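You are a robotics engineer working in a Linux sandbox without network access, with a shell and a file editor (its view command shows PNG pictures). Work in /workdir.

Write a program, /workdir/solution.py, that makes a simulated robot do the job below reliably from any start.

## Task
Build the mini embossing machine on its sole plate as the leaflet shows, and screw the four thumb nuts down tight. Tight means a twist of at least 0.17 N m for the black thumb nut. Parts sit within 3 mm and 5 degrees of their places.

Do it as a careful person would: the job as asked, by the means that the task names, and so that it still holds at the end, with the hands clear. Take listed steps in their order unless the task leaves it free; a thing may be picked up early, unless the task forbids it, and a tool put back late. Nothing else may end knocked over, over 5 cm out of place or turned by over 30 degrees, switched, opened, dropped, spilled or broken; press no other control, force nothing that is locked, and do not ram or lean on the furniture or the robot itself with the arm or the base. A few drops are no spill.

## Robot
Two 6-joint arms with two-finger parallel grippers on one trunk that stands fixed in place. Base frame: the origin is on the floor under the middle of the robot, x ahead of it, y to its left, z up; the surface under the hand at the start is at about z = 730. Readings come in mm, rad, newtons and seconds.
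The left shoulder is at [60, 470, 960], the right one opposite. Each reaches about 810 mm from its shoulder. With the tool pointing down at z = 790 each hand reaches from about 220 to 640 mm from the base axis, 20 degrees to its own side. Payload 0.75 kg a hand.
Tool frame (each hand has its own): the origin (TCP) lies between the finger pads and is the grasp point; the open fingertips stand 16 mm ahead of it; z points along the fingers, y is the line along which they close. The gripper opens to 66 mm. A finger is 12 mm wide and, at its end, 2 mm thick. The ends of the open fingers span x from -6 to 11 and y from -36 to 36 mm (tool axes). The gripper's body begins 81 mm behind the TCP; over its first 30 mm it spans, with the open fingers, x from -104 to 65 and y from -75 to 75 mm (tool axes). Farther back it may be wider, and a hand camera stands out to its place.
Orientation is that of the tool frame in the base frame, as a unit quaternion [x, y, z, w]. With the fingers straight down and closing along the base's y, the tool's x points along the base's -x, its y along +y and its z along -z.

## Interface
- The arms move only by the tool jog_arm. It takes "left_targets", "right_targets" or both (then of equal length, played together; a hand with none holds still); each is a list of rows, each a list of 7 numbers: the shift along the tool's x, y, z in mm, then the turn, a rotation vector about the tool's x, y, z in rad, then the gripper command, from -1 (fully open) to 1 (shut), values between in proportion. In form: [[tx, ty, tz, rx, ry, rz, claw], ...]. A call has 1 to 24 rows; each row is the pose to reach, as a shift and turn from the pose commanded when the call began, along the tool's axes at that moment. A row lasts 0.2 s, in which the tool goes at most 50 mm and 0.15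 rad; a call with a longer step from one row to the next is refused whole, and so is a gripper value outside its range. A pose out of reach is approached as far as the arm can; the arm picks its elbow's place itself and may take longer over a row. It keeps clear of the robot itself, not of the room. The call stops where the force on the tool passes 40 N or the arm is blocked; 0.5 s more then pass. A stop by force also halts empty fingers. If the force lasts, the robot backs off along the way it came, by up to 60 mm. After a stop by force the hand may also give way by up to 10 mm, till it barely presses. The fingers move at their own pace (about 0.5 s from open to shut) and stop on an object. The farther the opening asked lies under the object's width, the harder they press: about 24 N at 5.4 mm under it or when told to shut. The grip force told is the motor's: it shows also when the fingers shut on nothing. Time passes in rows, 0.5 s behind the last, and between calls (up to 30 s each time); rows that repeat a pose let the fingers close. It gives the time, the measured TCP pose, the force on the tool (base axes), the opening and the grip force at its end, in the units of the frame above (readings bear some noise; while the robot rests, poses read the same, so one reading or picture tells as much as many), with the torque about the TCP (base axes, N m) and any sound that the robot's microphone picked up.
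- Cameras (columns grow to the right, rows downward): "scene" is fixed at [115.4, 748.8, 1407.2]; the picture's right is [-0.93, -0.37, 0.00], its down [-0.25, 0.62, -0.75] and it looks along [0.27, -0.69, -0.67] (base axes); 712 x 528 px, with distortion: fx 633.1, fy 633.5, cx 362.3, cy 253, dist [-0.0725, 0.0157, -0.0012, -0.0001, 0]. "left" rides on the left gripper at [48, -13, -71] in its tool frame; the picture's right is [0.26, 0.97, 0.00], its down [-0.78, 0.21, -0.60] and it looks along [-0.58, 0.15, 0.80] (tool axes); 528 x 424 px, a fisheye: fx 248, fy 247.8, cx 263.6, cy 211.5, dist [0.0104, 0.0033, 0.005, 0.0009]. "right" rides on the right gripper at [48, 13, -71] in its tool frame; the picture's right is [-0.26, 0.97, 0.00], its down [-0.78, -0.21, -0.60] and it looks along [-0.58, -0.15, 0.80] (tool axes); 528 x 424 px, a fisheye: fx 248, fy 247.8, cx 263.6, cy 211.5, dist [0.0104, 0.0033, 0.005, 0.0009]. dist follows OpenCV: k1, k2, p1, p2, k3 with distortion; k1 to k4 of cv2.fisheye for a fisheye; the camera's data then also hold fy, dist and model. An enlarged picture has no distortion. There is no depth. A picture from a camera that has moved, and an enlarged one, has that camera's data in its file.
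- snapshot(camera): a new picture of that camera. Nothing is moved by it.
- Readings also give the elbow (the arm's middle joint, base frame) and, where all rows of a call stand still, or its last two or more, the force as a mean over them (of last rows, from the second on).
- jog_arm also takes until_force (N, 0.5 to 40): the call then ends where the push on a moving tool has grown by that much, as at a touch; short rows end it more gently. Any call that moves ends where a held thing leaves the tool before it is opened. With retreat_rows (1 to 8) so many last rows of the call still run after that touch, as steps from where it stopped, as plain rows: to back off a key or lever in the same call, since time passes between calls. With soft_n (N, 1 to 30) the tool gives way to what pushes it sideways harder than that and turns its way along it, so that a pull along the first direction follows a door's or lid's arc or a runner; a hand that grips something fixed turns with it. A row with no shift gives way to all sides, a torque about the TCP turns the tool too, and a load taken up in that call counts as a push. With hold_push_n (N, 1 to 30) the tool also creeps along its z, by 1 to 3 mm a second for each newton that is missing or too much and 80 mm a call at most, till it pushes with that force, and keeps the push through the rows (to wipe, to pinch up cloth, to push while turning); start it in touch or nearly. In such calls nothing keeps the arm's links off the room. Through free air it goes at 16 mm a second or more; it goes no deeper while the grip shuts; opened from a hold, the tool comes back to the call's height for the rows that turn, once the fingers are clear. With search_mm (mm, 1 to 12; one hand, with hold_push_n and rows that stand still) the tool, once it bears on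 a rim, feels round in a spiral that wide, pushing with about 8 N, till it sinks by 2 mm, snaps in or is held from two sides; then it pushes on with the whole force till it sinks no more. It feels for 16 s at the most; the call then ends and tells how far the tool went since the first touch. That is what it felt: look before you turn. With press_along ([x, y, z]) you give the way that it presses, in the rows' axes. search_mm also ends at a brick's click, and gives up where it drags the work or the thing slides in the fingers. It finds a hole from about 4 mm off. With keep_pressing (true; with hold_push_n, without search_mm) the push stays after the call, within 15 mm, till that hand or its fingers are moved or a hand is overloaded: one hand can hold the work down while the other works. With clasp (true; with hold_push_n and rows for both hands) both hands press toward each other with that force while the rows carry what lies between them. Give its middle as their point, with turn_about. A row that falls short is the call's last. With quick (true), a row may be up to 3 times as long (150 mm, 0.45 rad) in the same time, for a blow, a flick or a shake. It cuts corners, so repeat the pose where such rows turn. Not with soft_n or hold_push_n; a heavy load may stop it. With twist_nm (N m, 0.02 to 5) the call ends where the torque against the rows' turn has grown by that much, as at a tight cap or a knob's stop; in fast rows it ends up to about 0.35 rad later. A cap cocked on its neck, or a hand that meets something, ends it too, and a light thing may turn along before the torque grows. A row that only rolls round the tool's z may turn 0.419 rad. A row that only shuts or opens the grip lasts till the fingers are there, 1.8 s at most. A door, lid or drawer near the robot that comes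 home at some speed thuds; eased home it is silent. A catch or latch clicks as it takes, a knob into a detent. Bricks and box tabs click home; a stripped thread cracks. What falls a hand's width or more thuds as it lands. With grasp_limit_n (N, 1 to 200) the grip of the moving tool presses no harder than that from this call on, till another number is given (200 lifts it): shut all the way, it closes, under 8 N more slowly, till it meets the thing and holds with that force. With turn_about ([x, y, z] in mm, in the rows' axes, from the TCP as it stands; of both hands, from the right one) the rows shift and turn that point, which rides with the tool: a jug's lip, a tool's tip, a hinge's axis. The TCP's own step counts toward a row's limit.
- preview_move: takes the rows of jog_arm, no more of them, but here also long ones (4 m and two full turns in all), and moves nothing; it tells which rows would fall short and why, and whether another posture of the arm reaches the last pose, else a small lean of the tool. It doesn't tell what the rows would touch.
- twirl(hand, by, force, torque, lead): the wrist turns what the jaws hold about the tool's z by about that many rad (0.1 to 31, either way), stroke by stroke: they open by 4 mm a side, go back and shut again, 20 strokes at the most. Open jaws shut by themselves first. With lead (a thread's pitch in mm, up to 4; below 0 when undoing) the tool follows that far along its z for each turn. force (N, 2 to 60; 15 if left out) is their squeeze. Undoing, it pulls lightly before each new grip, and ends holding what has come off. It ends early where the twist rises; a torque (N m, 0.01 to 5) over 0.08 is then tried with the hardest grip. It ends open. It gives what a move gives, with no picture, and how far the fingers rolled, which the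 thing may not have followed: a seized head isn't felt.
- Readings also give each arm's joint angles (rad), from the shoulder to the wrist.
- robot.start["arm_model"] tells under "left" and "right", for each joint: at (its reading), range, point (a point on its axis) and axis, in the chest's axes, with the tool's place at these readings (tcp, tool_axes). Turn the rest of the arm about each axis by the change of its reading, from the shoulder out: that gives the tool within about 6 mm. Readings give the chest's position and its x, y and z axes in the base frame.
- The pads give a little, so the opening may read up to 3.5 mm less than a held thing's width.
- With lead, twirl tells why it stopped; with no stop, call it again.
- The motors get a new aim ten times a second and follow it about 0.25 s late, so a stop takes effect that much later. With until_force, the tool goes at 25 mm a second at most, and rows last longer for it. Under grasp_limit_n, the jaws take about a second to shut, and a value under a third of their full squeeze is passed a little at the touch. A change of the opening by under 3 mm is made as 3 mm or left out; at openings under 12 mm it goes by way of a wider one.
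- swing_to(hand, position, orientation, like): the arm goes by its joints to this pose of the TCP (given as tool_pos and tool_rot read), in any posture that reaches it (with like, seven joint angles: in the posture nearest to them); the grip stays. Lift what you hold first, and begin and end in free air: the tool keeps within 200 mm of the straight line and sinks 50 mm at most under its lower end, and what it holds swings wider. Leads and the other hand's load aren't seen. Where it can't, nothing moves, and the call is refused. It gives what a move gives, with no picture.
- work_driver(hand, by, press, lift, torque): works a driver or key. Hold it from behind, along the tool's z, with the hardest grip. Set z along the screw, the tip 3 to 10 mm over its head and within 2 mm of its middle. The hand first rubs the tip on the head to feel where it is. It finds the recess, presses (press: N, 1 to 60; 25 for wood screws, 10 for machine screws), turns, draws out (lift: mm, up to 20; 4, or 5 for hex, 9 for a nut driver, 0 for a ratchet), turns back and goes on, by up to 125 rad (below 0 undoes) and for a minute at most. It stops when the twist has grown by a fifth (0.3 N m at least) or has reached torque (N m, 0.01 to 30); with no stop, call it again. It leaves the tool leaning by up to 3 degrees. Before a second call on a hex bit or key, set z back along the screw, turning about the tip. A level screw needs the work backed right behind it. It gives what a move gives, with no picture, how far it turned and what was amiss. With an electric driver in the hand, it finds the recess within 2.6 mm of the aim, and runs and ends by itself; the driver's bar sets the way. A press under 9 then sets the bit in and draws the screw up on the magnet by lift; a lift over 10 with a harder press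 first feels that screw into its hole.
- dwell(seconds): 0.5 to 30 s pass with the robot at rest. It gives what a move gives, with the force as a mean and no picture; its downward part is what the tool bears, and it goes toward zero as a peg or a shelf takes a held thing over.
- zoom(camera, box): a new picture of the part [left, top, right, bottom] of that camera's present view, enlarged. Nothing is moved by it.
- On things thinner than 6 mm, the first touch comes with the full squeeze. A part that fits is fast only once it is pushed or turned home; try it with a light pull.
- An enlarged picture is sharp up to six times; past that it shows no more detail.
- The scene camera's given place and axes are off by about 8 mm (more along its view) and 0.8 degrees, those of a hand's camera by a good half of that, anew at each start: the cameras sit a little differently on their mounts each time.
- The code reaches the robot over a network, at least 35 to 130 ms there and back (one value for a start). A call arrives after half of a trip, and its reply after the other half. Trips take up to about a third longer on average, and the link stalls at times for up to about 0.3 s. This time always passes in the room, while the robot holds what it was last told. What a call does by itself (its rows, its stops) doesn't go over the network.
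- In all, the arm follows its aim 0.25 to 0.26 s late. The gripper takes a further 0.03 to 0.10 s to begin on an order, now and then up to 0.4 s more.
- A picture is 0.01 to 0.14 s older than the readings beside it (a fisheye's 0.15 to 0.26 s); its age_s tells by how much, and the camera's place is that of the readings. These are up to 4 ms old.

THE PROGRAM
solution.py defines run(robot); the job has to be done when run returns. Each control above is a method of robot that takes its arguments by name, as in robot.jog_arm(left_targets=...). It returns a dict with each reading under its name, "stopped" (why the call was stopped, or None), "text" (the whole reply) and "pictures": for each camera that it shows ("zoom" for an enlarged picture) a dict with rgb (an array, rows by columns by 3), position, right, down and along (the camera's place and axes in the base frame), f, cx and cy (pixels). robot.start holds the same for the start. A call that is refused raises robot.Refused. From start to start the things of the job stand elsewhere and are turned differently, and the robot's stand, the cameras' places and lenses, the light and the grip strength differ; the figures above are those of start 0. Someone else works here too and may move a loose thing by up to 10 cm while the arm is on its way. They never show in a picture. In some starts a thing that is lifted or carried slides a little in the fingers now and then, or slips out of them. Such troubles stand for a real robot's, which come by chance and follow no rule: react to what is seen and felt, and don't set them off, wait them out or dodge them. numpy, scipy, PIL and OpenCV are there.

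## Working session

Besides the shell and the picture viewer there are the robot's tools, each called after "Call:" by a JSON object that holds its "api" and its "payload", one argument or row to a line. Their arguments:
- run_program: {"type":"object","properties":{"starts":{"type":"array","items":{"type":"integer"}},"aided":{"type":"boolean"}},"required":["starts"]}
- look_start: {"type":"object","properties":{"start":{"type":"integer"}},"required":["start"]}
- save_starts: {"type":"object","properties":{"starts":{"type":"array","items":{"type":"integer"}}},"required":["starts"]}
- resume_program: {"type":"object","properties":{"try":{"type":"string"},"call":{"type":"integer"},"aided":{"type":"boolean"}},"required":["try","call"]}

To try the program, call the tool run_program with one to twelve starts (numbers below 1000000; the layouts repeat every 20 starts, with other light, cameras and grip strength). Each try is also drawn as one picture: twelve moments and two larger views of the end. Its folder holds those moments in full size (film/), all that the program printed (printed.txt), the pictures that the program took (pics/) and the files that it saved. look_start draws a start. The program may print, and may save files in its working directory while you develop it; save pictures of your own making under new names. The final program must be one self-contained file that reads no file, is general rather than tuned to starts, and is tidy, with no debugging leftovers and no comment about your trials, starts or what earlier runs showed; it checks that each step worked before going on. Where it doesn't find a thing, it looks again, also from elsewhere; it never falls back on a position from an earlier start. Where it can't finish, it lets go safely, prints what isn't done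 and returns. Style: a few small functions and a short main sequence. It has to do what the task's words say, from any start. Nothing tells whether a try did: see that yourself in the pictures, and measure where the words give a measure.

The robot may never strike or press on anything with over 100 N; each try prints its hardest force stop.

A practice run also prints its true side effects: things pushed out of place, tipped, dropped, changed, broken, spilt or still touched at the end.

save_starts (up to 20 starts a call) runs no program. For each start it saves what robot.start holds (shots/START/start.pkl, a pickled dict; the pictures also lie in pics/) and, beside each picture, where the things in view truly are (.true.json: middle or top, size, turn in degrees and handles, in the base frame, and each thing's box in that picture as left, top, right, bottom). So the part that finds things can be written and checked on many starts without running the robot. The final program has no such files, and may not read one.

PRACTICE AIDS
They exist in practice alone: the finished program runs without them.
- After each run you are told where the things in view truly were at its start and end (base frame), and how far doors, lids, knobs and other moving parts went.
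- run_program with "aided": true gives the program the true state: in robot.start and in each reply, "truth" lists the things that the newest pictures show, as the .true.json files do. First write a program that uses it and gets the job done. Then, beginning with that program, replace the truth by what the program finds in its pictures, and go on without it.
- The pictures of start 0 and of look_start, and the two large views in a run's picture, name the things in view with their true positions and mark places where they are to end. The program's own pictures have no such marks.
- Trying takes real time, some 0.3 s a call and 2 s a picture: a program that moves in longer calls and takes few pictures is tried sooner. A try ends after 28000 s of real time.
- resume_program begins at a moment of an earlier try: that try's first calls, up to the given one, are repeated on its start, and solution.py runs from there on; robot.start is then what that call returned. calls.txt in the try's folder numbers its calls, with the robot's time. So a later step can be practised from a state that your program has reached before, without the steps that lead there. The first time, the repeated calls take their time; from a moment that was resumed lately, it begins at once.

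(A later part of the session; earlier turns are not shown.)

Call:
{"api": "run_program", "payload": {
  "starts": [0,6,15]
}}

```text
start 0: the program ran to its end; ended at 356 s after 281 calls; force stops 0; side effects: mp low is still touched; picture: runs/024_start0/film.png
truly, at the start (base frame, mm): teal bearing block middle [291.0, 74.0, 757.0], turned -5.0 degrees; teal bearing block middle [495.0, -109.0, 757.0], turned 16.0 degrees; cream bearing block middle [515.0, 108.0, 768.0], turned -50.0 degrees; cream bearing block middle [379.0, 214.0, 768.0], turned 155.0 degrees; orange bearing block middle [530.0, 201.0, 759.0], turned -26.0 degrees; orange bearing block middle [409.0, 311.0, 759.0], turned -7.0 degrees; plain steel roller middle [506.0, -245.0, 769.0], turned -90.0 degrees; roller with crank middle [435.0, -261.0, 780.0], turned -90.0 degrees; cream feed bed middle [537.0, 308.0, 762.0], turned -135.0 degrees; cream feed bed middle [372.0, 404.0, 754.0], turned 86.0 degrees; teal machine hood middle [315.0, -170.0, 768.0], turned -90.0 degrees; black thumb nut middle [342.0, -401.0, 740.0], turned 149.0 degrees; black thumb nut middle [410.0, -397.0, 740.0], turned 100.0 degrees; black thumb nut middle [394.0, -214.0, 757.0], turned -91.0 degrees; black thumb nut middle [338.0, -349.0, 757.0], turned 78.0 degrees; sole plate middle [415.0, 5.0, 802.0], turned -90.0 degrees
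truly, at the end (base frame, mm): teal bearing block middle [291.0, 74.0, 757.0], turned -5.0 degrees; teal bearing block middle [415.0, -43.0, 878.0], turned -89.0 degrees; cream bearing block middle [515.0, 108.0, 768.0], turned -50.0 degrees; cream bearing block middle [379.0, 214.0, 768.0], turned 155.0 degrees; orange bearing block middle [530.0, 201.0, 759.0], turned -26.0 degrees; orange bearing block middle [409.0, 311.0, 759.0], turned -7.0 degrees; plain steel roller middle [506.0, -245.0, 769.0], turned -90.0 degrees; roller with crank middle [435.0, -261.0, 780.0], turned -90.0 degrees; cream feed bed middle [537.0, 308.0, 762.0], turned -135.0 degrees; cream feed bed middle [372.0, 404.0, 753.0], turned 87.0 degrees; teal machine hood middle [315.0, -170.0, 768.0], turned -90.0 degrees; black thumb nut middle [342.0, -401.0, 740.0], turned 149.0 degrees; black thumb nut middle [410.0, -397.0, 740.0], turned 100.0 degrees; black thumb nut middle [394.0, -214.0, 757.0], turned -91.0 degrees; black thumb nut middle [338.0, -349.0, 757.0], turned 78.0 degrees; sole plate middle [416.0, -2.0, 810.0], turned -89.0 degrees
real 686 cpu 50

start 6: the program ran to its end; ended at 432 s after 334 calls; force stops 0; side effects: mp low is still touched; picture: runs/024_start6/film.png
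truly, at the start (base frame, mm): teal bearing block middle [344.0, 58.0, 757.0], turned -54.0 degrees; teal bearing block middle [624.0, -298.0, 740.0], turned 167.0 degrees; cream bearing block middle [591.0, 134.0, 768.0], turned -11.0 degrees; cream bearing block middle [332.0, 234.0, 768.0], turned 106.0 degrees; orange bearing block middle [452.0, 254.0, 759.0], turned 178.0 degrees; orange bearing block middle [380.0, 195.0, 759.0], turned -90.0 degrees; plain steel roller middle [556.0, -245.0, 769.0], turned -90.0 degrees; roller with crank middle [485.0, -261.0, 780.0], turned -90.0 degrees; cream feed bed middle [467.0, 405.0, 749.0], turned -165.0 degrees; cream feed bed middle [328.0, 393.0, 757.0], turned 110.0 degrees; teal machine hood middle [365.0, -170.0, 768.0], turned -90.0 degrees; black thumb nut middle [322.0, -396.0, 740.0], turned -170.0 degrees; black thumb nut middle [539.0, -357.0, 757.0], turned -170.0 degrees; black thumb nut middle [401.0, -412.0, 740.0], turned -91.0 degrees; black thumb nut middle [344.0, -293.0, 757.0], turned 135.0 degrees; sole plate middle [465.0, 5.0, 802.0], turned -90.0 degrees
truly, at the end (base frame, mm): teal bearing block middle [344.0, 58.0, 757.0], turned -54.0 degrees; teal bearing block middle [462.0, -43.0, 871.0], turned 91.0 degrees; cream bearing block middle [591.0, 134.0, 768.0], turned -11.0 degrees; cream bearing block middle [332.0, 234.0, 768.0], turned 106.0 degrees; orange bearing block middle [452.0, 254.0, 759.0], turned 178.0 degrees; orange bearing block middle [380.0, 195.0, 759.0], turned -90.0 degrees; plain steel roller middle [555.0, -245.0, 769.0], turned -90.0 degrees; roller with crank middle [485.0, -261.0, 780.0], turned -90.0 degrees; cream feed bed middle [467.0, 405.0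, 749.0], turned -165.0 degrees; cream feed bed middle [328.0, 393.0, 756.0], turned 110.0 degrees; teal machine hood middle [365.0, -170.0, 768.0], turned -90.0 degrees; black thumb nut middle [322.0, -396.0, 740.0], turned -170.0 degrees; black thumb nut middle [539.0, -357.0, 757.0], turned -170.0 degrees; black thumb nut middle [401.0, -412.0, 740.0], turned -91.0 degrees; black thumb nut middle [344.0, -293.0, 757.0], turned 135.0 degrees; sole plate middle [463.0, -11.0, 807.0], turned -92.0 degrees
real 652 cpu 46

start 15: the program ran to its end; ended at 601 s after 402 calls; force stops 0; side effects: mp low is still touched; picture: runs/024_start15/film.png
truly, at the start (base frame, mm): teal bearing block middle [306.0, 319.0, 757.0], turned -22.0 degrees; teal bearing block middle [491.0, -73.0, 757.0], turned -93.0 degrees; cream bearing block middle [535.0, 140.0, 768.0], turned -90.0 degrees; cream bearing block middle [359.0, 206.0, 768.0], turned 38.0 degrees; orange bearing block middle [448.0, 191.0, 759.0], turned 17.0 degrees; orange bearing block middle [632.0, 380.0, 737.0], turned -137.0 degrees; plain steel roller middle [556.0, -245.0, 769.0], turned -90.0 degrees; roller with crank middle [485.0, -261.0, 780.0], turned -90.0 degrees; cream feed bed middle [510.0, 340.0, 762.0], turned 14.0 degrees; cream feed bed middle [421.0, 393.0, 754.0], turned 0.0 degrees; teal machine hood middle [365.0, -170.0, 768.0], turned -90.0 degrees; black thumb nut middle [531.0, -340.0, 757.0], turned 91.0 degrees; black thumb nut middle [474.0, -382.0, 740.0], turned 87.0 degrees; black thumb nut middle [421.0, -425.0, 742.0], turned 74.0 degrees; black thumb nut middle [309.0, -318.0, 757.0], turned 33.0 degrees; sole plate middle [465.0, 5.0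, 802.0], turned -90.0 degrees
truly, at the end (base frame, mm): teal bearing block middle [321.0, 5.0, 867.0], turned 0.0 degrees; teal bearing block middle [491.0, -73.0, 757.0], turned -93.0 degrees; cream bearing block middle [535.0, 140.0, 768.0], turned -90.0 degrees; cream bearing block middle [359.0, 206.0, 768.0], turned 38.0 degrees; orange bearing block middle [448.0, 191.0, 759.0], turned 17.0 degrees; orange bearing block middle [632.0, 380.0, 737.0], turned -137.0 degrees; plain steel roller middle [556.0, -245.0, 769.0], turned -90.0 degrees; roller with crank middle [485.0, -261.0, 780.0], turned -90.0 degrees; cream feed bed middle [510.0, 340.0, 762.0], turned 14.0 degrees; cream feed bed middle [421.0, 394.0, 754.0], turned 0.0 degrees; teal machine hood middle [365.0, -170.0, 768.0], turned -90.0 degrees; black thumb nut middle [531.0, -340.0, 757.0], turned 91.0 degrees; black thumb nut middle [474.0, -382.0, 740.0], turned 87.0 degrees; black thumb nut middle [421.0, -425.0, 742.0], turned 74.0 degrees; black thumb nut middle [309.0, -318.0, 757.0], turned 33.0 degrees; embossing machine board middle [440.0, 5.0, 764.0], turned -90.0 degrees
real 815 cpu 66
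```

```bash
cd /workdir && for s in 0 6 15; do echo == $s; grep 'TRY\|held\|PICK' runs/024_start$s/log.txt | cut -c1-300 | awk 'NR<=2 || /TRY/ {print; f=1; next} f {print substr($0,1,70); f=0}' | head -22; done
```

```text
== 0
[122 t=118] PICK teal bearing block [  81. -114.   10.] share 0.88 tilt 0 ('right', 'lean', 7, 'w', 14.0, 'open', 32.0, 'cost', 2.2, 'seat')
[134 t=139]  held [-0.2  0.3  0.6  1.8  0.1 -0.2] share 0.87
[138 t=144]  held [ 0.2 -0.9  0.4 -2.8  0.   0.1] share 0.91
[145 t=151] TRY 0 mouth [-0.6 -1.5  0.2] touch [-0.4 -0.6 -6.8] end [-0.4 -0.6 -6.8] 0 
[147 t=153]  held [-0.   0.  -0.  -0.1 -0.1 -0. ] share 0.89
[158 t=162] TRY 1 mouth [-0.8  1.6  0.7] touch [-0.9  1.3 -9.4] end [-0.9  1.3 -9.4] 0 
[160 t=163]  held [-0.1  0.   0.1  0.2  0.4  0. ] share 0.89
[172 t=184] TRY 2 mouth [2.9 1.1 0.4] touch [ 3.3  2.  -3.4] end [  1.3   1.4 -63.1] 11 right joints allow a turn about the tool's z of: [2.094, -4.014] | the right tool went since the first touch: [-1.9, -0.5, -59.6]
[174 t=187]  held [ 0.1  0.   0.5  0.2 -0.5 -0.1] share 0.90
[182 t=204] TRY 3 mouth [ 1.5 -0.3  0.4] touch [ 2.9  1.6 -2.9] end [  0.6   1.8 -66.2] 12 right joints allow a turn about the tool's z of: [2.094, -4.014] | the right tool went since the first touch: [-2.1, 0.4, -63.2]
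[184 t=206]  held [ 0.  -0.   0.2 -0.  -0.2 -0. ] share 0.90
[192 t=224] TRY 4 mouth [ 0.9 -2.4 -0.3] touch [ 1.7 -2.3 -3.6] end [  0.9   1.1 -87.1] 12 right joints allow a turn about the tool's z of: [2.094, -4.014] | the right tool went since the first touch: [-0.8, 3.5, -83.7]
[194 t=227]  held [-0.3 -0.1  0.5 -0.3  0.6  0.1] share 0.90
[202 t=251] TRY 5 mouth [ 3.2 -1.5  0. ] touch [ 3.1 -1.9 -3.8] end [  0.6   1.5 -66.3] 18 right joints allow a turn about the tool's z of: [2.094, -4.014] | the right tool went since the first touch: [-2.3, 3.1, -62.4]
[204 t=253]  held [ 0.  -0.   1.8  0.1 -1.1 -0.1] share 0.90
[210 t=258] TRY 6 mouth [-1.3 -1.4  0.2] touch [-1.  -0.6 -7.5] end [-1.  -0.6 -7.5] 0 
[212 t=259]  held [-0.1 -0.1 -0.  -0.3  0.2  0.1] share 0.90
[223 t=268] TRY 7 mouth [-0.6 -2.7 -0.9] touch [-0.8 -1.  -7.7] end [-0.8 -1.  -7.7] 0 
[225 t=270]  held [-0.   0.   0.   0.1 -0.1  0. ] share 0.90
[237 t=292] TRY 8 mouth [-2.7 -2.  -1.2] touch [-2.5 -0.9 -3.4] end [  1.    1.2 -83.4] 13 right joints allow a turn about the tool's z of: [1.92, -4.014] | the right tool went since the first touch: [3.5, 2.1, -80.2]
[239 t=295]  held [-0.2 -0.   0.3  0.  -0.  -0.3] share 0.89
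[251 t=312] TRY 9 mouth [ 0.1 -1.3 -0.6] touch [ 1.1 -0.8 -4.3] end [  1.7   0.7 -64.8] 8 right joints allow a turn about the tool's z of: [2.094, -4.014] | the right tool went since the first touch: [0.4, 1.3, -60.5]
== 6
[165 t=177] PICK teal bearing block [ 160. -303.   -7.] share 0.84 tilt 0 ('right', 'lean', 22, 'w', 14.0, 'open', 24.0, 'cost', 5.0, 'seat')
[177 t=196]  held [ 0.8  0.3  0.4  2.9 -0.8  0.1] share 0.83
[182 t=206]  held [-0.1 -1.1 -0.2 -3.5  0.3 -0.1] share 0.85
[186 t=222] TRY 0 mouth [-0.8 -0.5  0.1] touch [-0.6  0.1 -6.3] end [  0.3  -0.2 -89.5] 12 right joints allow a turn about the tool's z of: [4.887, -1.047]
[188 t=225]  held [ 0.2 -0.1  0.2  0.2 -0.8 -0.2] share 0.88
[199 t=246] TRY 1 mouth [-1.9  1.7 -0.1] touch [-0.9  3.8 -4.2] end [ -1.3  -1.8 -50.8] 13 right joints allow a turn about the tool's z of: [5.061, -1.047] | the right tool went since the first touch: [-0.2, -5.4, -46.5]
[201 t=249]  held [ 0.4 -1.3  0.9 -3.9 -1.2  0.2] share 0.85
[216 t=272] TRY 2 mouth [-2.3  2.8 -0.6] touch [-2.3  3.1 -3.4] end [ -2.3  -2.2 -49.7] 12 right joints allow a turn about the tool's z of: [5.061, -0.873] | the right tool went since the first touch: [-0.1, -4.9, -46.3]
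[218 t=274]  held [ 0.6 -0.3  0.4 -1.3 -0.5  0.1] share 0.77
[229 t=283] TRY 3 mouth [-1.8  0.8 -1.3] touch [-0.3  1.  -6.6] end [-0.3  1.  -6.6] 0 
[231 t=285]  held [ 0.1 -0.6  0.  -2.1 -0.3  0.1] share 0.80
[243 t=305] TRY 4 mouth [ 3.1 -0.9 -0.5] touch [ 3.4 -0.4 -4.2] end [  0.4   1.  -90.7] 11 right joints allow a turn about the tool's z of: [5.061, -1.047] | the right tool went since the first touch: [-3.0, 1.4, -86.2]
[245 t=308]  held [-0.1 -1.   0.1 -3.1  0.1 -0.1] share 0.77
[257 t=328] TRY 5 mouth [-1.5 -2.2  0.9] touch [-0.8 -2.4 -3.9] end [  0.5  -0.1 -88. ] 12 right joints allow a turn about the tool's z of: [5.061, -1.047] | the right tool went since the first touch: [1.3, 2.4, -84.1]
[259 t=332]  held [-0.  -0.6 -0.  -1.8  0.1  0.1] share 0.81
[271 t=353] TRY 6 mouth [-0.6 -0.5  1.2] touch [-0.3 -0.  -6.1] end [  0.6   0.4 -86.6] 12 right joints allow a turn about the tool's z of: [5.061, -1.047]
[273 t=356]  held [ 0.1 -0.7 -0.  -2.2 -0.1  0.2] share 0.80
[285 t=375] TRY 7 mouth [-0.8  2.1 -0.2] touch [-0.6  2.4 -4.1] end [ -1.6   0.4 -86.7] 10 right joints allow a turn about the tool's z of: [5.061, -1.047] | the right tool went since the first touch: [-1.1, -2.2, -82.3]
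[287 t=378]  held [ 0.1 -0.8  0.  -2.3 -0.1 -0.1] share 0.79
[296 t=397] TRY 8 mouth [-1.2 -3.7  0. ] touch [-1.2 -3.6 -4.1] end [  0.4  -1.6 -53.4] 12 right joints allow a turn about the tool's z of: [5.061, -0.873] | the right tool went since the first touch: [1.3, 2.0, -49.5]
[298 t=399]  held [ 0.7 -0.5  0.2 -0.1 -3.3 -1.5] share 0.86
[309 t=408] TRY 9 mouth [ 2.   1.4 -0.5] touch [  0.9   0.3 -10.7] end [  0.9   0.3 -10.7] 0 
== 15
[227 t=288] PICK teal bearing block [-159.  314.   10.] share 0.93 tilt 0 ('left', 'lean', 15, 'w', 14.0, 'open', 32.0, 'cost', 2.2, 'seat')
[240 t=306]  held [ 0.2 -0.2 -0.1  0.3 -0.4 -0. ] share 0.89
[244 t=310]  held [-0.1  0.1 -0.1  0.4 -0.4 -0. ] share 0.87
[251 t=329] TRY 0 mouth [-0.4 -1.4 -0.7] touch [ 0.9 -1.5 -3.2] end [ -1.9   0.7 -53. ] 12 left joints allow a turn about the tool's z of: [0.698, -5.236] | the left tool went since the first touch: [-2.4, 2.1, -49.3]
[253 t=331]  held [ 0.2 -0.1 -0.  -0.4 -0.5 -0.2] share 0.85
[263 t=350] TRY 1 mouth [ 0.8 -2.3  0.1] touch [ 1.5 -3.  -3. ] end [ -1.7   1.  -64.1] 11 left joints allow a turn about the tool's z of: [0.698, -5.236] | the left tool went since the first touch: [-3.0, 3.9, -61.0]
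[265 t=353]  held [ 0.5  0.   0.5  0.  -1.1 -0. ] share 0.84
[275 t=371] TRY 2 mouth [-1.7  3.2 -0.4] touch [-1.   2.4 -3.4] end [ -1.7   0.6 -55. ] 10 left joints allow a turn about the tool's z of: [0.698, -5.236] | the left tool went since the first touch: [-0.7, -1.8, -51.7]
[277 t=374]  held [ 1.1 -0.2 -0.5 -0.7 -3.8  0.7] share 0.85
[289 t=401] TRY 3 mouth [2.4 0.6 1. ] touch [ 3.1 -0.5  1.1] end [  7.4  -6.4 -13.4] 17 left joints allow a turn about the tool's z of: [0.524, -5.411] | the left tool went since the first touch: [4.3, -5.3, -14.7]
[291 t=402]  held [  3.8   0.1   2.2   0.3 -17.4  -1.4] share 0.89
[304 t=426] TRY 4 mouth [-3.3 -1.6  0.7] touch [-2.1 -2.7  0.7] end [ 3.4 -5.  -6.8] 8 left joints allow a turn about the tool's z of: [3.84, -2.269] | the left tool went since the first touch: [5.1, -2.0, -7.4] | stopped in row 2 (left hand): it sank and bears again, or is held from two sides; the 
[306 t=427]  held [ 1.5 -0.1  0.9 -0.2 -8.1  0.4] share 0.86
[318 t=454] TRY 5 mouth [2.7 3.  1.5] touch [3.4 1.4 0.8] end [ 5.4 -1.6 -0.8] 17 left joints allow a turn about the tool's z of: [4.014, -2.094] | the left tool went since the first touch: [2.1, -3.1, -1.7]
[320 t=455]  held [-2.   0.1  1.1  0.8  9.1  0.6] share 0.87
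[334 t=472] TRY 6 mouth [-0.7 -1.2  0.5] touch [ 0.3 -1.6 -6.8] end [ 0.3 -1.6 -6.8] 0 
[336 t=474]  held [-0.1 -0.1 -0.1 -0.1  0.1  0.1] share 0.90
[345 t=485] TRY 7 mouth [-1.8  1.9  0. ] touch [-2.1  2.3 -7.6] end [-2.1  2.3 -7.6] 0 
[347 t=486]  held [-0.  -0.  -0.1 -0.   0.   0.1] share 0.90
[358 t=511] TRY 8 mouth [-3.4  0.6 -0.4] touch [-3.7  1.2 -6.2] end [ -0.6   7.7 -87.3] 13 left joints allow a turn about the tool's z of: [2.443, -3.491]
[360 t=514]  held [-0.2 -0.  -2.   0.  -0.4 -0.3] share 0.90
[372 t=540] TRY 9 mouth [ 2.5 -2.3  3. ] touch [ 2.3 -0.3 -5.1] end [  5.2   6.5 -86.8] 13 left joints allow a turn about the tool's z of: [2.443, -3.491]
```

```bash
cd /workdir; wc -l src/*.py; cat src/a_*.py src/b_*.py src/c_*.py
```

```text
   77 src/a_geometry.py
  164 src/b_shapes.py
  146 src/c_pictures.py
  243 src/d_arm.py
   56 src/e_finding.py
  177 src/f_fitting.py
  130 src/g_bench.py
  210 src/h_planning.py
  243 src/i_moves.py
   13 src/j_main.py
 1459 total
"""Builds the mini embossing machine with two soft arms and their hand cameras.

Lengths are in mm. The world frame has its origin on the mat, under the middle of the sole plate,
and its axes along the mat's grid. Each arm calibrates itself against that grid. Parts are found
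by fitting their edges to pictures, and every move of a part is planned from a set of grasps.
"""
import collections
import functools
import itertools
import types

import cv2
import numpy as np
from numpy.linalg import inv, norm
from scipy.optimize import least_squares
from scipy.spatial import ConvexHull, KDTree
from scipy.spatial.transform import Rotation

X, Y, Z = np.eye(3)


class Trouble(Exception):
    """A step did not work."""


# ---------------------------------------------------------------- geometry

def pose(shift=(0, 0, 0), turn=(0, 0, 0)):
    """4 x 4 poses from shifts and rotation vectors; both may be stacks."""
    shift, turn = np.broadcast_arrays(np.asarray(shift, float), np.asarray(turn, float))
    out = np.zeros(shift.shape[:-1] + (4, 4))
    out[..., :3, :3] = Rotation.from_rotvec(turn.reshape(-1, 3).copy()).as_matrix().reshape(turn.shape + (3,))
    out[..., :3, 3], out[..., 3, 3] = shift, 1
    return out


def spin(axis, degrees):
    return pose(turn=np.radians(degrees)[..., None] * axis)


def vector(poses):
    """Shift and rotation vector of poses, as six numbers each."""
    turn = Rotation.from_matrix(poses[..., :3, :3].reshape(-1, 3, 3)).as_rotvec()
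    return np.concatenate([poses[..., :3, 3], turn.reshape(poses.shape[:-2] + (3,))], -1)


def apply(poses, points):
    return points @ poses[..., :3, :3].swapaxes(-1, -2) + (poses[..., None, :3, 3] if poses.ndim > 2 else poses[:3, 3])


def combos(*stacks):
    """All products of one pose from each stack."""
    out = np.eye(4)[None]
    for stack in stacks:
        out = (out[:, None] @ np.reshape(stack, (-1, 4, 4))).reshape(-1, 4, 4)
    return out


def unit(v):
    return v / (norm(v, axis=-1, keepdims=True) + 1e-12)


def lattice(*axes):
    return np.array(list(itertools.product(*axes)), float)


def gap(a, b):
    """Distance (mm) and angle (degrees) between poses."""
    step = vector(inv(a) @ b)
    return norm(step[..., :3], axis=-1), np.degrees(norm(step[..., 3:], axis=-1))


def line(start, end):
    """Closely spaced poses on the straight way between two poses."""
    step = vector(inv(start) @ end)
    steps = np.linspace(0, step, int(max(norm(step[:3]) / 2, norm(step[3:]) / .01)) + 2)[1:]
    return start @ pose(steps[:, :3], steps[:, 3:])


# ---------------------------------------------------------------- the parts

def ring(radius, count=24):
    angles = (np.arange(count) + .5) * 2 * np.pi / count
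    return radius * np.c_[np.cos(angles), np.sin(angles)]


def rounded(length, width, radius):
    corners = ring(radius, 16)
    return corners + np.sign(corners) * [length / 2 - radius, width / 2 - radius]


def prism(outline, low, high, axis=2):
    return np.vstack([np.insert(np.asarray(outline, float), axis, end, axis=1) for end in (low, high)])


def circle(radius, centre, normal):
    points = np.insert(ring(radius, 16), 2, 0, axis=1) + centre
    return np.vstack([points, points[:1]]), normal


class Shape:
    """Convex solids, with outlines and thin dark ticks on their faces, cut into short edges that a picture can show."""

    def __init__(self, solids, marks=(), ticks=()):
        self.corners, self.planes, pieces, skin = np.vstack(solids), [], [], []
        for points in solids:
            hull = ConvexHull(points)
            normals = hull.equations[:, :3]
            self.planes.append(np.unique(hull.equations.round(3), axis=0))
            for face, corners in enumerate(hull.simplices):
                a, b, c = points[corners]
                shares = lattice(*(np.linspace(0, 1, int(norm(end - a) / 2.5) + 2) for end in (b, c)))
                skin.append(a + shares[shares.sum(1) < 1.001] @ [b - a, c - a])
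                for k, other in enumerate(hull.neighbors[face]):
                    if other > face and normals[face] @ normals[other] < .9995:
                        pieces += self.cut(*points[np.delete(corners, k)], normals[face], normals[other])
        for points, normal in marks:
                pieces += self.cut(a, b, normal, normal)
        self.thin = np.arange(len(pieces) + len(ticks)) >= len(pieces)
        pieces += [(middle, 4 * Y, Z, Z) for middle in ticks]
        self.middle = (self.corners.min(0) + self.corners.max(0)) / 2
        self.middles, self.steps, self.side_a, self.side_b = np.array(pieces).transpose(1, 0, 2)
        fold = (self.side_a * self.side_b).sum(1)
        self.drawn = fold > .9999
        self.sharp = (fold < .8) | self.drawn
        skin = np.vstack([self.corners, self.middles, *skin])
        self.skin = skin[np.unique(np.round(skin / 4), axis=0, return_index=True)[1]]

    @staticmethod
    def cut(a, b, side_a, side_b):
        count = int(norm(b - a) / 4) + 1
        return [(a + (b - a) * (k + .5) / count, (b - a) / count, side_a, side_b) for k in range(count)]

    def hides(self, eye, points, grow=-.3):
        """Which points the shape, grown by so much, hides from the eye."""
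        hidden = np.zeros(len(points), bool)
        for planes in self.planes:
            slope = (points - eye) @ planes[:, :3].T + 1e-9
            share = (grow - planes[:, 3] - planes[:, :3] @ eye) / slope
            hidden |= np.where(slope < 0, share, 0).max(1) < np.where(slope > 0, share, 1).min(1).clip(max=1)
        return hidden

    def edges(self, eye):
        """Indices of the edge pieces that show from the eye."""
        sight = self.middles - eye
        a, b = (self.side_a * sight).sum(1) < 0, (self.side_b * sight).sum(1) < 0
        index = np.nonzero((a != b) | (self.sharp & a))[0]
        return index[~self.hides(eye, self.middles[index])]


TIP = np.array([2, 0, 16])
GRID = 25
BOARD = np.array([[-185, -370], [135, 370]])
TABLE = -17
ROD_TOP = 110
RODS = lattice((-28, 28), (-46, 46), (0,))
BRACKETS = [lattice(sx * np.array(xs), sy * np.array(ys), (0, 7)) for sx in (-1, 1) for sy in (-1, 1)
            for xs, ys in (((73.5, 80.5), (36.5, 63.5)), ((53.5, 80.5), (56.5, 63.5)))]
PLATE = Shape([prism(rounded(146, 112, 6), 0, 10), *BRACKETS, *(prism(ring(3, 12), 10, ROD_TOP) + rod for rod in RODS),
               *(prism(ring(3, 12), 10, 17) + pin for pin in lattice((-48, 48), (-18, 18), (0,)))])


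def ground(points):
    """The height of the mat or the table under points."""
    return np.where(((points[..., :2] > BOARD[0]) & (points[..., :2] < BOARD[1])).all(-1), 0., TABLE)


def on_plate(point):
    return (abs(point[:2]) < (73, 56)).all()


def pinches(axis, width, spots, depth=5, toll=0):
    """Grasps that close along an axis of the part, at these spots, from all round: tool poses, widths and tolls."""
    facing = spin(Z, -90) if axis[0] else spin(X, 90) if axis[2] else np.eye(4)
    tools = combos(pose(spots), facing, spin(Y, np.arange(0, 360, 7.5)), spin(Z, np.array([0, 180])), pose(depth * Z - TIP))
    return tools, np.full(len(tools), width), np.full(len(tools), toll)


class Kind:
    """A kind of part: its shape and colour, the turns that leave it the same, the ways it can lie, and its grasps."""

    def __reduce__(self): return [k for k, v in globals().items() if v is self and k.isupper()][0]  # DEV

    def __init__(self, name, count, shape, colour, same, lying, grasps, lifts=(0, 3, 6), holder=None, twins=()):
        self.name, self.count, self.shape, self.colour, self.same = name, count, shape, colour, same
        self.tips, self.lifts, self.twins = colour not in ('steel', 'black'), lifts, twins
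        turns = np.array([spin(axis, degrees) for axis, degrees in lying])
        self.rests = pose(-apply(turns, shape.corners)[..., 2].min(1)[:, None] * Z
                          - apply(turns, shape.middle[None])[:, 0] * [1, 1, 0]) @ turns
        self.found_in = self.rests if holder is None else np.vstack([[pose(holder * Z)], self.rests])
        self.grasps, self.widths, self.tolls = map(np.concatenate, zip(*grasps))


def block(name, height, grooves):
    marks = [circle(4, (x, 0, z), Z if z else -Z) for x in (-28, 28) for z in (0, height)]
    for z in grooves:
        up, angles = (Z if z else -Z), np.linspace(0, np.pi, 7)[:, None]
        arc = 4.5 * (np.cos(angles) * X - np.sin(angles) * up) + z * Z
        marks += [(arc + 7 * side, side) for side in (Y, -Y)] + [(end + 7 * np.array([Y, -Y]), up) for end in arc[[0, -1]]]
    along, flips = (-26, -13, 0, 13, 26), [np.eye(4), pose(height * Z, np.pi * X)]
    return Kind(f'{name} bearing block', 2, Shape([prism(rounded(76, 14, 4), 0, height)], marks), name,
                combos(HALF_TURN, flips[:len(grooves)]),
                [(X, 0), (X, 90), (Y, 90), (X, 180)][:5 - len(grooves)],
                [pinches(Y, 14, lattice(along, (0,), sorted({6, height / 2, height - 6, height - 11}))),
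                 pinches(Y, 14, lattice((-32, 0, 32), (0,), (3, height - 3)), 3, toll=1),
                 pinches(Z, height, lattice((-16, 16, -32, 32), (0,), (height / 2,)), 3),
                 pinches(Z, height, lattice((-16, 16, -33, 33), (-4, 4), (height / 2,)), 2, toll=1)],
                lifts=(0, 6, 12, 20, 30, 42, 56, 70), twins=flips)


HALF_TURN = spin(Z, np.array([0, 180]))
ROLLER = np.vstack([prism(ring(10.8), -36, 36, 1), prism(ring(9.8), -37, 37, 1)]), prism(ring(4.1, 12), -53.7, 53.7, 1)
CRANK = (prism(np.vstack([ring(7.6, 16), ring(7.6, 16) - [0, 36.5]]), -62.3, -56.5, 1),
         prism(ring(6.5, 12) - [0, 36.5], -86, -62.3, 1))
ROLLER_GRASPS = pinches(X, 22, lattice((0,), (-12, 0, 12), (0,)), 7)
TEAL, CREAM, ORANGE = block('teal', 20, [20]), block('cream', 42, [0, 42]), block('orange', 24, [0])
PLAIN = Kind('plain roller', 1, Shape(ROLLER), 'steel', combos(HALF_TURN, spin(Y, np.arange(0, 360, 10))), [(X, 0)],
             [ROLLER_GRASPS], holder=21.8)
CRANKED = Kind('roller with crank', 1, Shape(ROLLER + CRANK), 'steel', np.eye(4)[None], [(Y, 83), (Y, -83)],
               [(spin(Y, roll) @ ROLLER_GRASPS[0], *ROLLER_GRASPS[1:]) for roll in range(-90, 90, 10)], holder=50)
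BED_SHAPE = Shape([prism([(-28, 0), (20, 0), (28, 23), (28, 27.2), (25.2, 30), (-28, 30)], -29, 29, 1)],
                  [(lattice((-25.5, 22.5), (-26, 26), (30,))[[0, 1, 3, 2, 0]], Z)],
                  [*lattice(np.arange(-23.1, 21, 4.8), (-24, 24), (30,)), *lattice((-3.9, 20.1), (-20, 20), (30,))])
BED = Kind('feed bed', 2, BED_SHAPE, 'cream', np.eye(4)[None], [(X, 0), (X, 180), (X, 90), (X, -90), (Y, -90)],
           [pinches(Y, 58, lattice((-15, 0, 15), (0,), (9, 16, 23))), pinches(X, 56, lattice((0,), (-14, 0, 14), (26,)), 2),
            pinches(Z, 30, lattice((-15, 0, 12), (-15, 0, 15), (15,)))],
           lifts=(0, 3, 6, 8, 10), twins=combos(spin(Z, np.arange(0, 360, 90)), pose(np.outer((-1, 2), X))))
HOOD_SHAPE = Shape([prism(lattice((-38, 38), (-53, 53)), 0, 6), prism(rounded(12, 38, 4), 6, 24)],
                   [circle(3.9, rod + 6 * Z, Z) for rod in RODS])
HOOD = Kind('hood', 1, HOOD_SHAPE, 'teal', HALF_TURN, [(X, 0)], [pinches(X, 12, lattice((0,), (-9, 0, 9), (15, 18)))], holder=8.2)
NUT_SHAPE = Shape([prism(ring(6.6, 16), 0, 9),
                   np.vstack([prism(ring(11.6, 16), 10.5, 20.3), prism(ring(11.3, 16), 21, 21), prism(ring(6.6, 16), 8, 8)])],
                  [circle(3.3, (0, 0, 21), Z), circle(3.3, (0, 0, 0), -Z)])
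NUT = Kind('thumb nut', 4, NUT_SHAPE, 'black', spin(Z, np.arange(0, 360, 15)), [(X, 0), (X, 180), (X, 90), (X, 62)],
           [pinches(Y, 23, [[0, 0, 15.5]]), pinches(Y, 23, [[0, 0, 15.5]], 2, toll=.5), pinches(Y, 13, [[0, 0, 3.5]], 2, toll=.5)],
           lifts=(7,))
KINDS = HOOD, TEAL, ORANGE, NUT, CRANKED, PLAIN, BED, CREAM
LEAFLET = ((TEAL, pose([(0, 46, 10), (0, -46, 10)])), (PLAIN, pose([(0, 0, 30)])), (BED, combos(HALF_TURN, pose((41, 0, 10)))),
           (CREAM, pose([(0, 46, 30), (0, -46, 30)])), (CRANKED, pose([(0, 0, 72)])), (ORANGE, pose([(0, 46, 72), (0, -46, 72)])),
           (HOOD, pose([(0, 0, 96)])), (NUT, pose(RODS + 102 * Z)))


# ---------------------------------------------------------------- pictures

class Picture:
    """A hand camera's picture, with the camera's pose in the world."""

    def __init__(self, data, camera):
        self.rgb, self.camera, self.blockers = np.asarray(data['rgb']), camera, []
        self.focal = np.array([data['f'], data.get('fy', data['f'])])
        self.centre = np.array([data['cx'], data['cy']])
        self.fisheye = np.r_[1, data['dist']][::-1] if data.get('model') == 'fisheye' else None

    def project(self, points):
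        local = apply(inv(self.camera), points)
        if self.fisheye is None:
            return local[..., :2] / np.maximum(local[..., 2:], 1e-3) * self.focal + self.centre
        angle = np.arctan2(norm(local[..., :2], axis=-1, keepdims=True), local[..., 2:])
        return unit(local[..., :2]) * angle * np.polyval(self.fisheye, angle ** 2) * self.focal + self.centre

    def rays(self, pixels):
        """Directions in the camera's frame."""
        flat = (pixels - self.centre) / self.focal
        angle = radius = norm(flat, axis=-1, keepdims=True)
        if self.fisheye is None:
            angle = np.arctan(radius)
        else:
            for _ in range(5):
                angle = radius / np.polyval(self.fisheye, angle ** 2)
        return np.concatenate([unit(flat) * np.sin(angle), np.cos(angle)], -1)

    def on_level(self, pixels, height):
        """The world points at that height which the pixels show."""
        rays, eye = self.rays(pixels) @ self.camera[:3, :3].T, self.camera[:3, 3]
        return eye + rays * (height - eye[2]) / np.minimum(rays[..., 2:], -1e-3)

    def tones(self):
        """The picture without its thin bright lines."""
        return blur(cv2.morphologyEx(blur(np.sqrt(self.rgb + np.float32(8)), .6), cv2.MORPH_OPEN, np.ones((5, 5))), .6)

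    def grey(self):
        """The colour of the mat, from the greyish pixels where it should be."""
        pixels = lattice(*(np.arange(4, size, 8) for size in self.rgb.shape[1::-1]))
        colours = self.rgb[tuple(pixels.astype(int).T[::-1])].astype(float)
        mat = (ground(self.on_level(pixels, 0)) == 0) & (np.ptp(colours, axis=1) < .25 * colours.max(1)) & (colours.max(1) > 75)
        return np.median(colours[mat], axis=0) if mat.sum() > 50 else np.full(3, np.median(colours))

    def shows(self, points):
        """Which points lie in the picture and aren't hidden by the fingers or other known things."""
        pixels = self.project(points)
        good = ((pixels >= 4) & (pixels < np.array(self.rgb.shape[1::-1]) - 5)).all(-1)
        for shape, place in self.blockers:
            back = inv(place)
            good[good] = ~shape.hides(apply(back, self.camera[:3, 3]), apply(back, points[good]), grow=.7)
        return good


def blur(image, sigma):
    return cv2.GaussianBlur(image, (0, 0), sigma)


def slope(image, dx, dy):
    return cv2.Sobel(image, cv2.CV_32F, dx, dy, ksize=3, scale=(dx + dy) / 8)


def grid_lines(picture):
    """Points on thin bright lines over grey, and the lines' directions there."""
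    rgb = picture.rgb.astype(np.float32)
    grey = blur(np.log(rgb.mean(2) + 25), 1.1)
    gx, gy, xx, yy, xy = (slope(grey, *order) for order in ((1, 0), (0, 1), (2, 0), (0, 2), (1, 1)))
    weight = np.clip(np.hypot((xx - yy) / 2, xy) - (xx + yy) / 2, 0, .02) ** 2 / (np.hypot(yy - xx, 2 * xy) + 1e-9)
    angle = np.arctan2(blur(-2 * xy * weight, 2.5), blur((yy - xx) * weight, 2.5)) / 2
    nx, ny = np.cos(angle), np.sin(angle)
    curve = xx * nx * nx + 2 * xy * nx * ny + yy * ny * ny
    offset = -(gx * nx + gy * ny) / np.minimum(curve, -1e-6)
    colour, smooth = blur(rgb, 2), blur(grey, 2.5)
    good = ((curve < -.003) & (abs(offset) * np.maximum(abs(nx), abs(ny)) < .5) & (colour.mean(2) > 45)
            & (colour[..., 0] < 1.2 * colour[..., 2]) & (colour[..., 0] > .7 * colour[..., 2])
            & (np.hypot(slope(smooth, 1, 0), slope(smooth, 0, 1)) < .015))
    _, labels, stats, _ = cv2.connectedComponentsWithStats(good.astype(np.uint8))
    good &= (stats[:, cv2.CC_STAT_AREA] >= 6)[labels]
    normals = np.c_[nx[good], ny[good]]
    return np.argwhere(good)[:, ::-1] + offset[good][:, None] * normals, normals[:, ::-1] * [1, -1]


def wrap(value, period=GRID):
    return (value + period / 2) % period - period / 2


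def rough_camera(camera, rays, planes):
    """Turns the camera till the lines run along x or y, then shifts it till they fall on the grid."""
    turn, each = camera[:3, :3], np.arange(len(rays))
    for scale in (.15, .12, .1, .07, .05, .04, .03, .03):
        normals, sight = planes @ turn.T, rays @ turn.T
        errors = normals[:, :2] / np.sqrt(1 - sight[:, :2] ** 2)
        along = abs(errors).argmin(1)
        weight = 1 / (1 + (errors[each, along] / scale) ** 2) ** 2
        jacobian = np.cross(normals, np.eye(3)[along]) / np.sqrt(1 - sight[each, along, None] ** 2)
        step = np.linalg.solve(jacobian.T * weight @ jacobian + 2 * np.eye(3), jacobian.T * weight @ errors[each, along])
        turn = pose(turn=-step)[:3, :3] @ turn
    heights, best = camera[2, 3] + np.arange(-35, 35, 1.), (-1, camera)
    for tilt in pose(turn=lattice((-.03, 0, .03), (-.03, 0, .03), (0,)))[:, :3, :3]:
        sight = rays @ (tilt @ turn).T
        waves = np.exp(-2j * np.pi / GRID * np.outer(heights, sight[each, 1 - along] / sight[:, 2]).astype(np.float32))
        sums = waves @ ((weight * sight[:, 2] ** 4)[:, None] * np.eye(2)[1 - along])
        k = abs(sums).sum(1).argmax()
        if abs(sums[k]).sum() > best[0]:
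            found = pose([*camera[:2, 3] + wrap(-np.angle(sums[k]) * GRID / 2 / np.pi - camera[:2, 3]), heights[k]])
            found[:3, :3] = tilt @ turn
            best = abs(sums[k]).sum(), found
    return best[1]


def fit_grid(picture, rough):
    """Corrects the picture's camera pose by the mat's grid. Tells how many line points agree."""
    pixels, directions = grid_lines(picture)
    reach = 60 if rough else 3
    spots = picture.on_level(pixels, 0)
    keep = (norm(spots - picture.camera[:3, 3], axis=1) < 2.2 * picture.camera[2, 3]) & (
        (spots[:, :2] > BOARD[0] + 10 - reach) & (spots[:, :2] < BOARD[1] - 10 + reach)).all(1)
    if keep.sum() < 60:
        return 0
    rays = picture.rays(pixels[keep])
    planes = unit(np.cross(rays, picture.rays(pixels[keep] + directions[keep])))
    camera = rough_camera(picture.camera, rays, planes) if rough else picture.camera
    skew = (planes @ camera[:3, :3].T)[:, :2]
    axis, straight = np.eye(3)[abs(skew).argmax(1)], abs(skew).min(1) < .2
    prior, moved = np.diag(1 / np.repeat((10, .1) if rough else (1, .004), 3) ** 2), np.zeros(6)
    for scale in (5, 4, 3, 2, 1.5, 1.2, .8, .5, .5, .5)[0 if rough else 2:]:
        sight = rays @ camera[:3, :3].T
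        length = camera[2, 3] / -sight[:, 2:]
        across = axis - Z * (axis * sight).sum(1, keepdims=True) / sight[:, 2:]
        zoom = picture.focal[0] / (length * norm(across, axis=1, keepdims=True))
        errors = wrap(((camera[:3, 3] + sight * length) * axis).sum(1)) * zoom[:, 0]
        jacobian = np.c_[across, np.cross(sight * length, across)] * zoom
        weight = straight / (1 + (errors / scale) ** 2) ** 2
        step = -np.linalg.solve(jacobian.T * weight @ jacobian + prior, jacobian.T * weight @ errors + prior @ moved)
        moved += step
        camera = pose(camera[:3, 3] + step[:3], step[3:]) @ pose(-camera[:3, 3]) @ camera
    agree = int((weight > .25).sum())
    if agree < max(60, .45 * straight.sum()):
        return 0
    picture.camera = camera
    return agree
```

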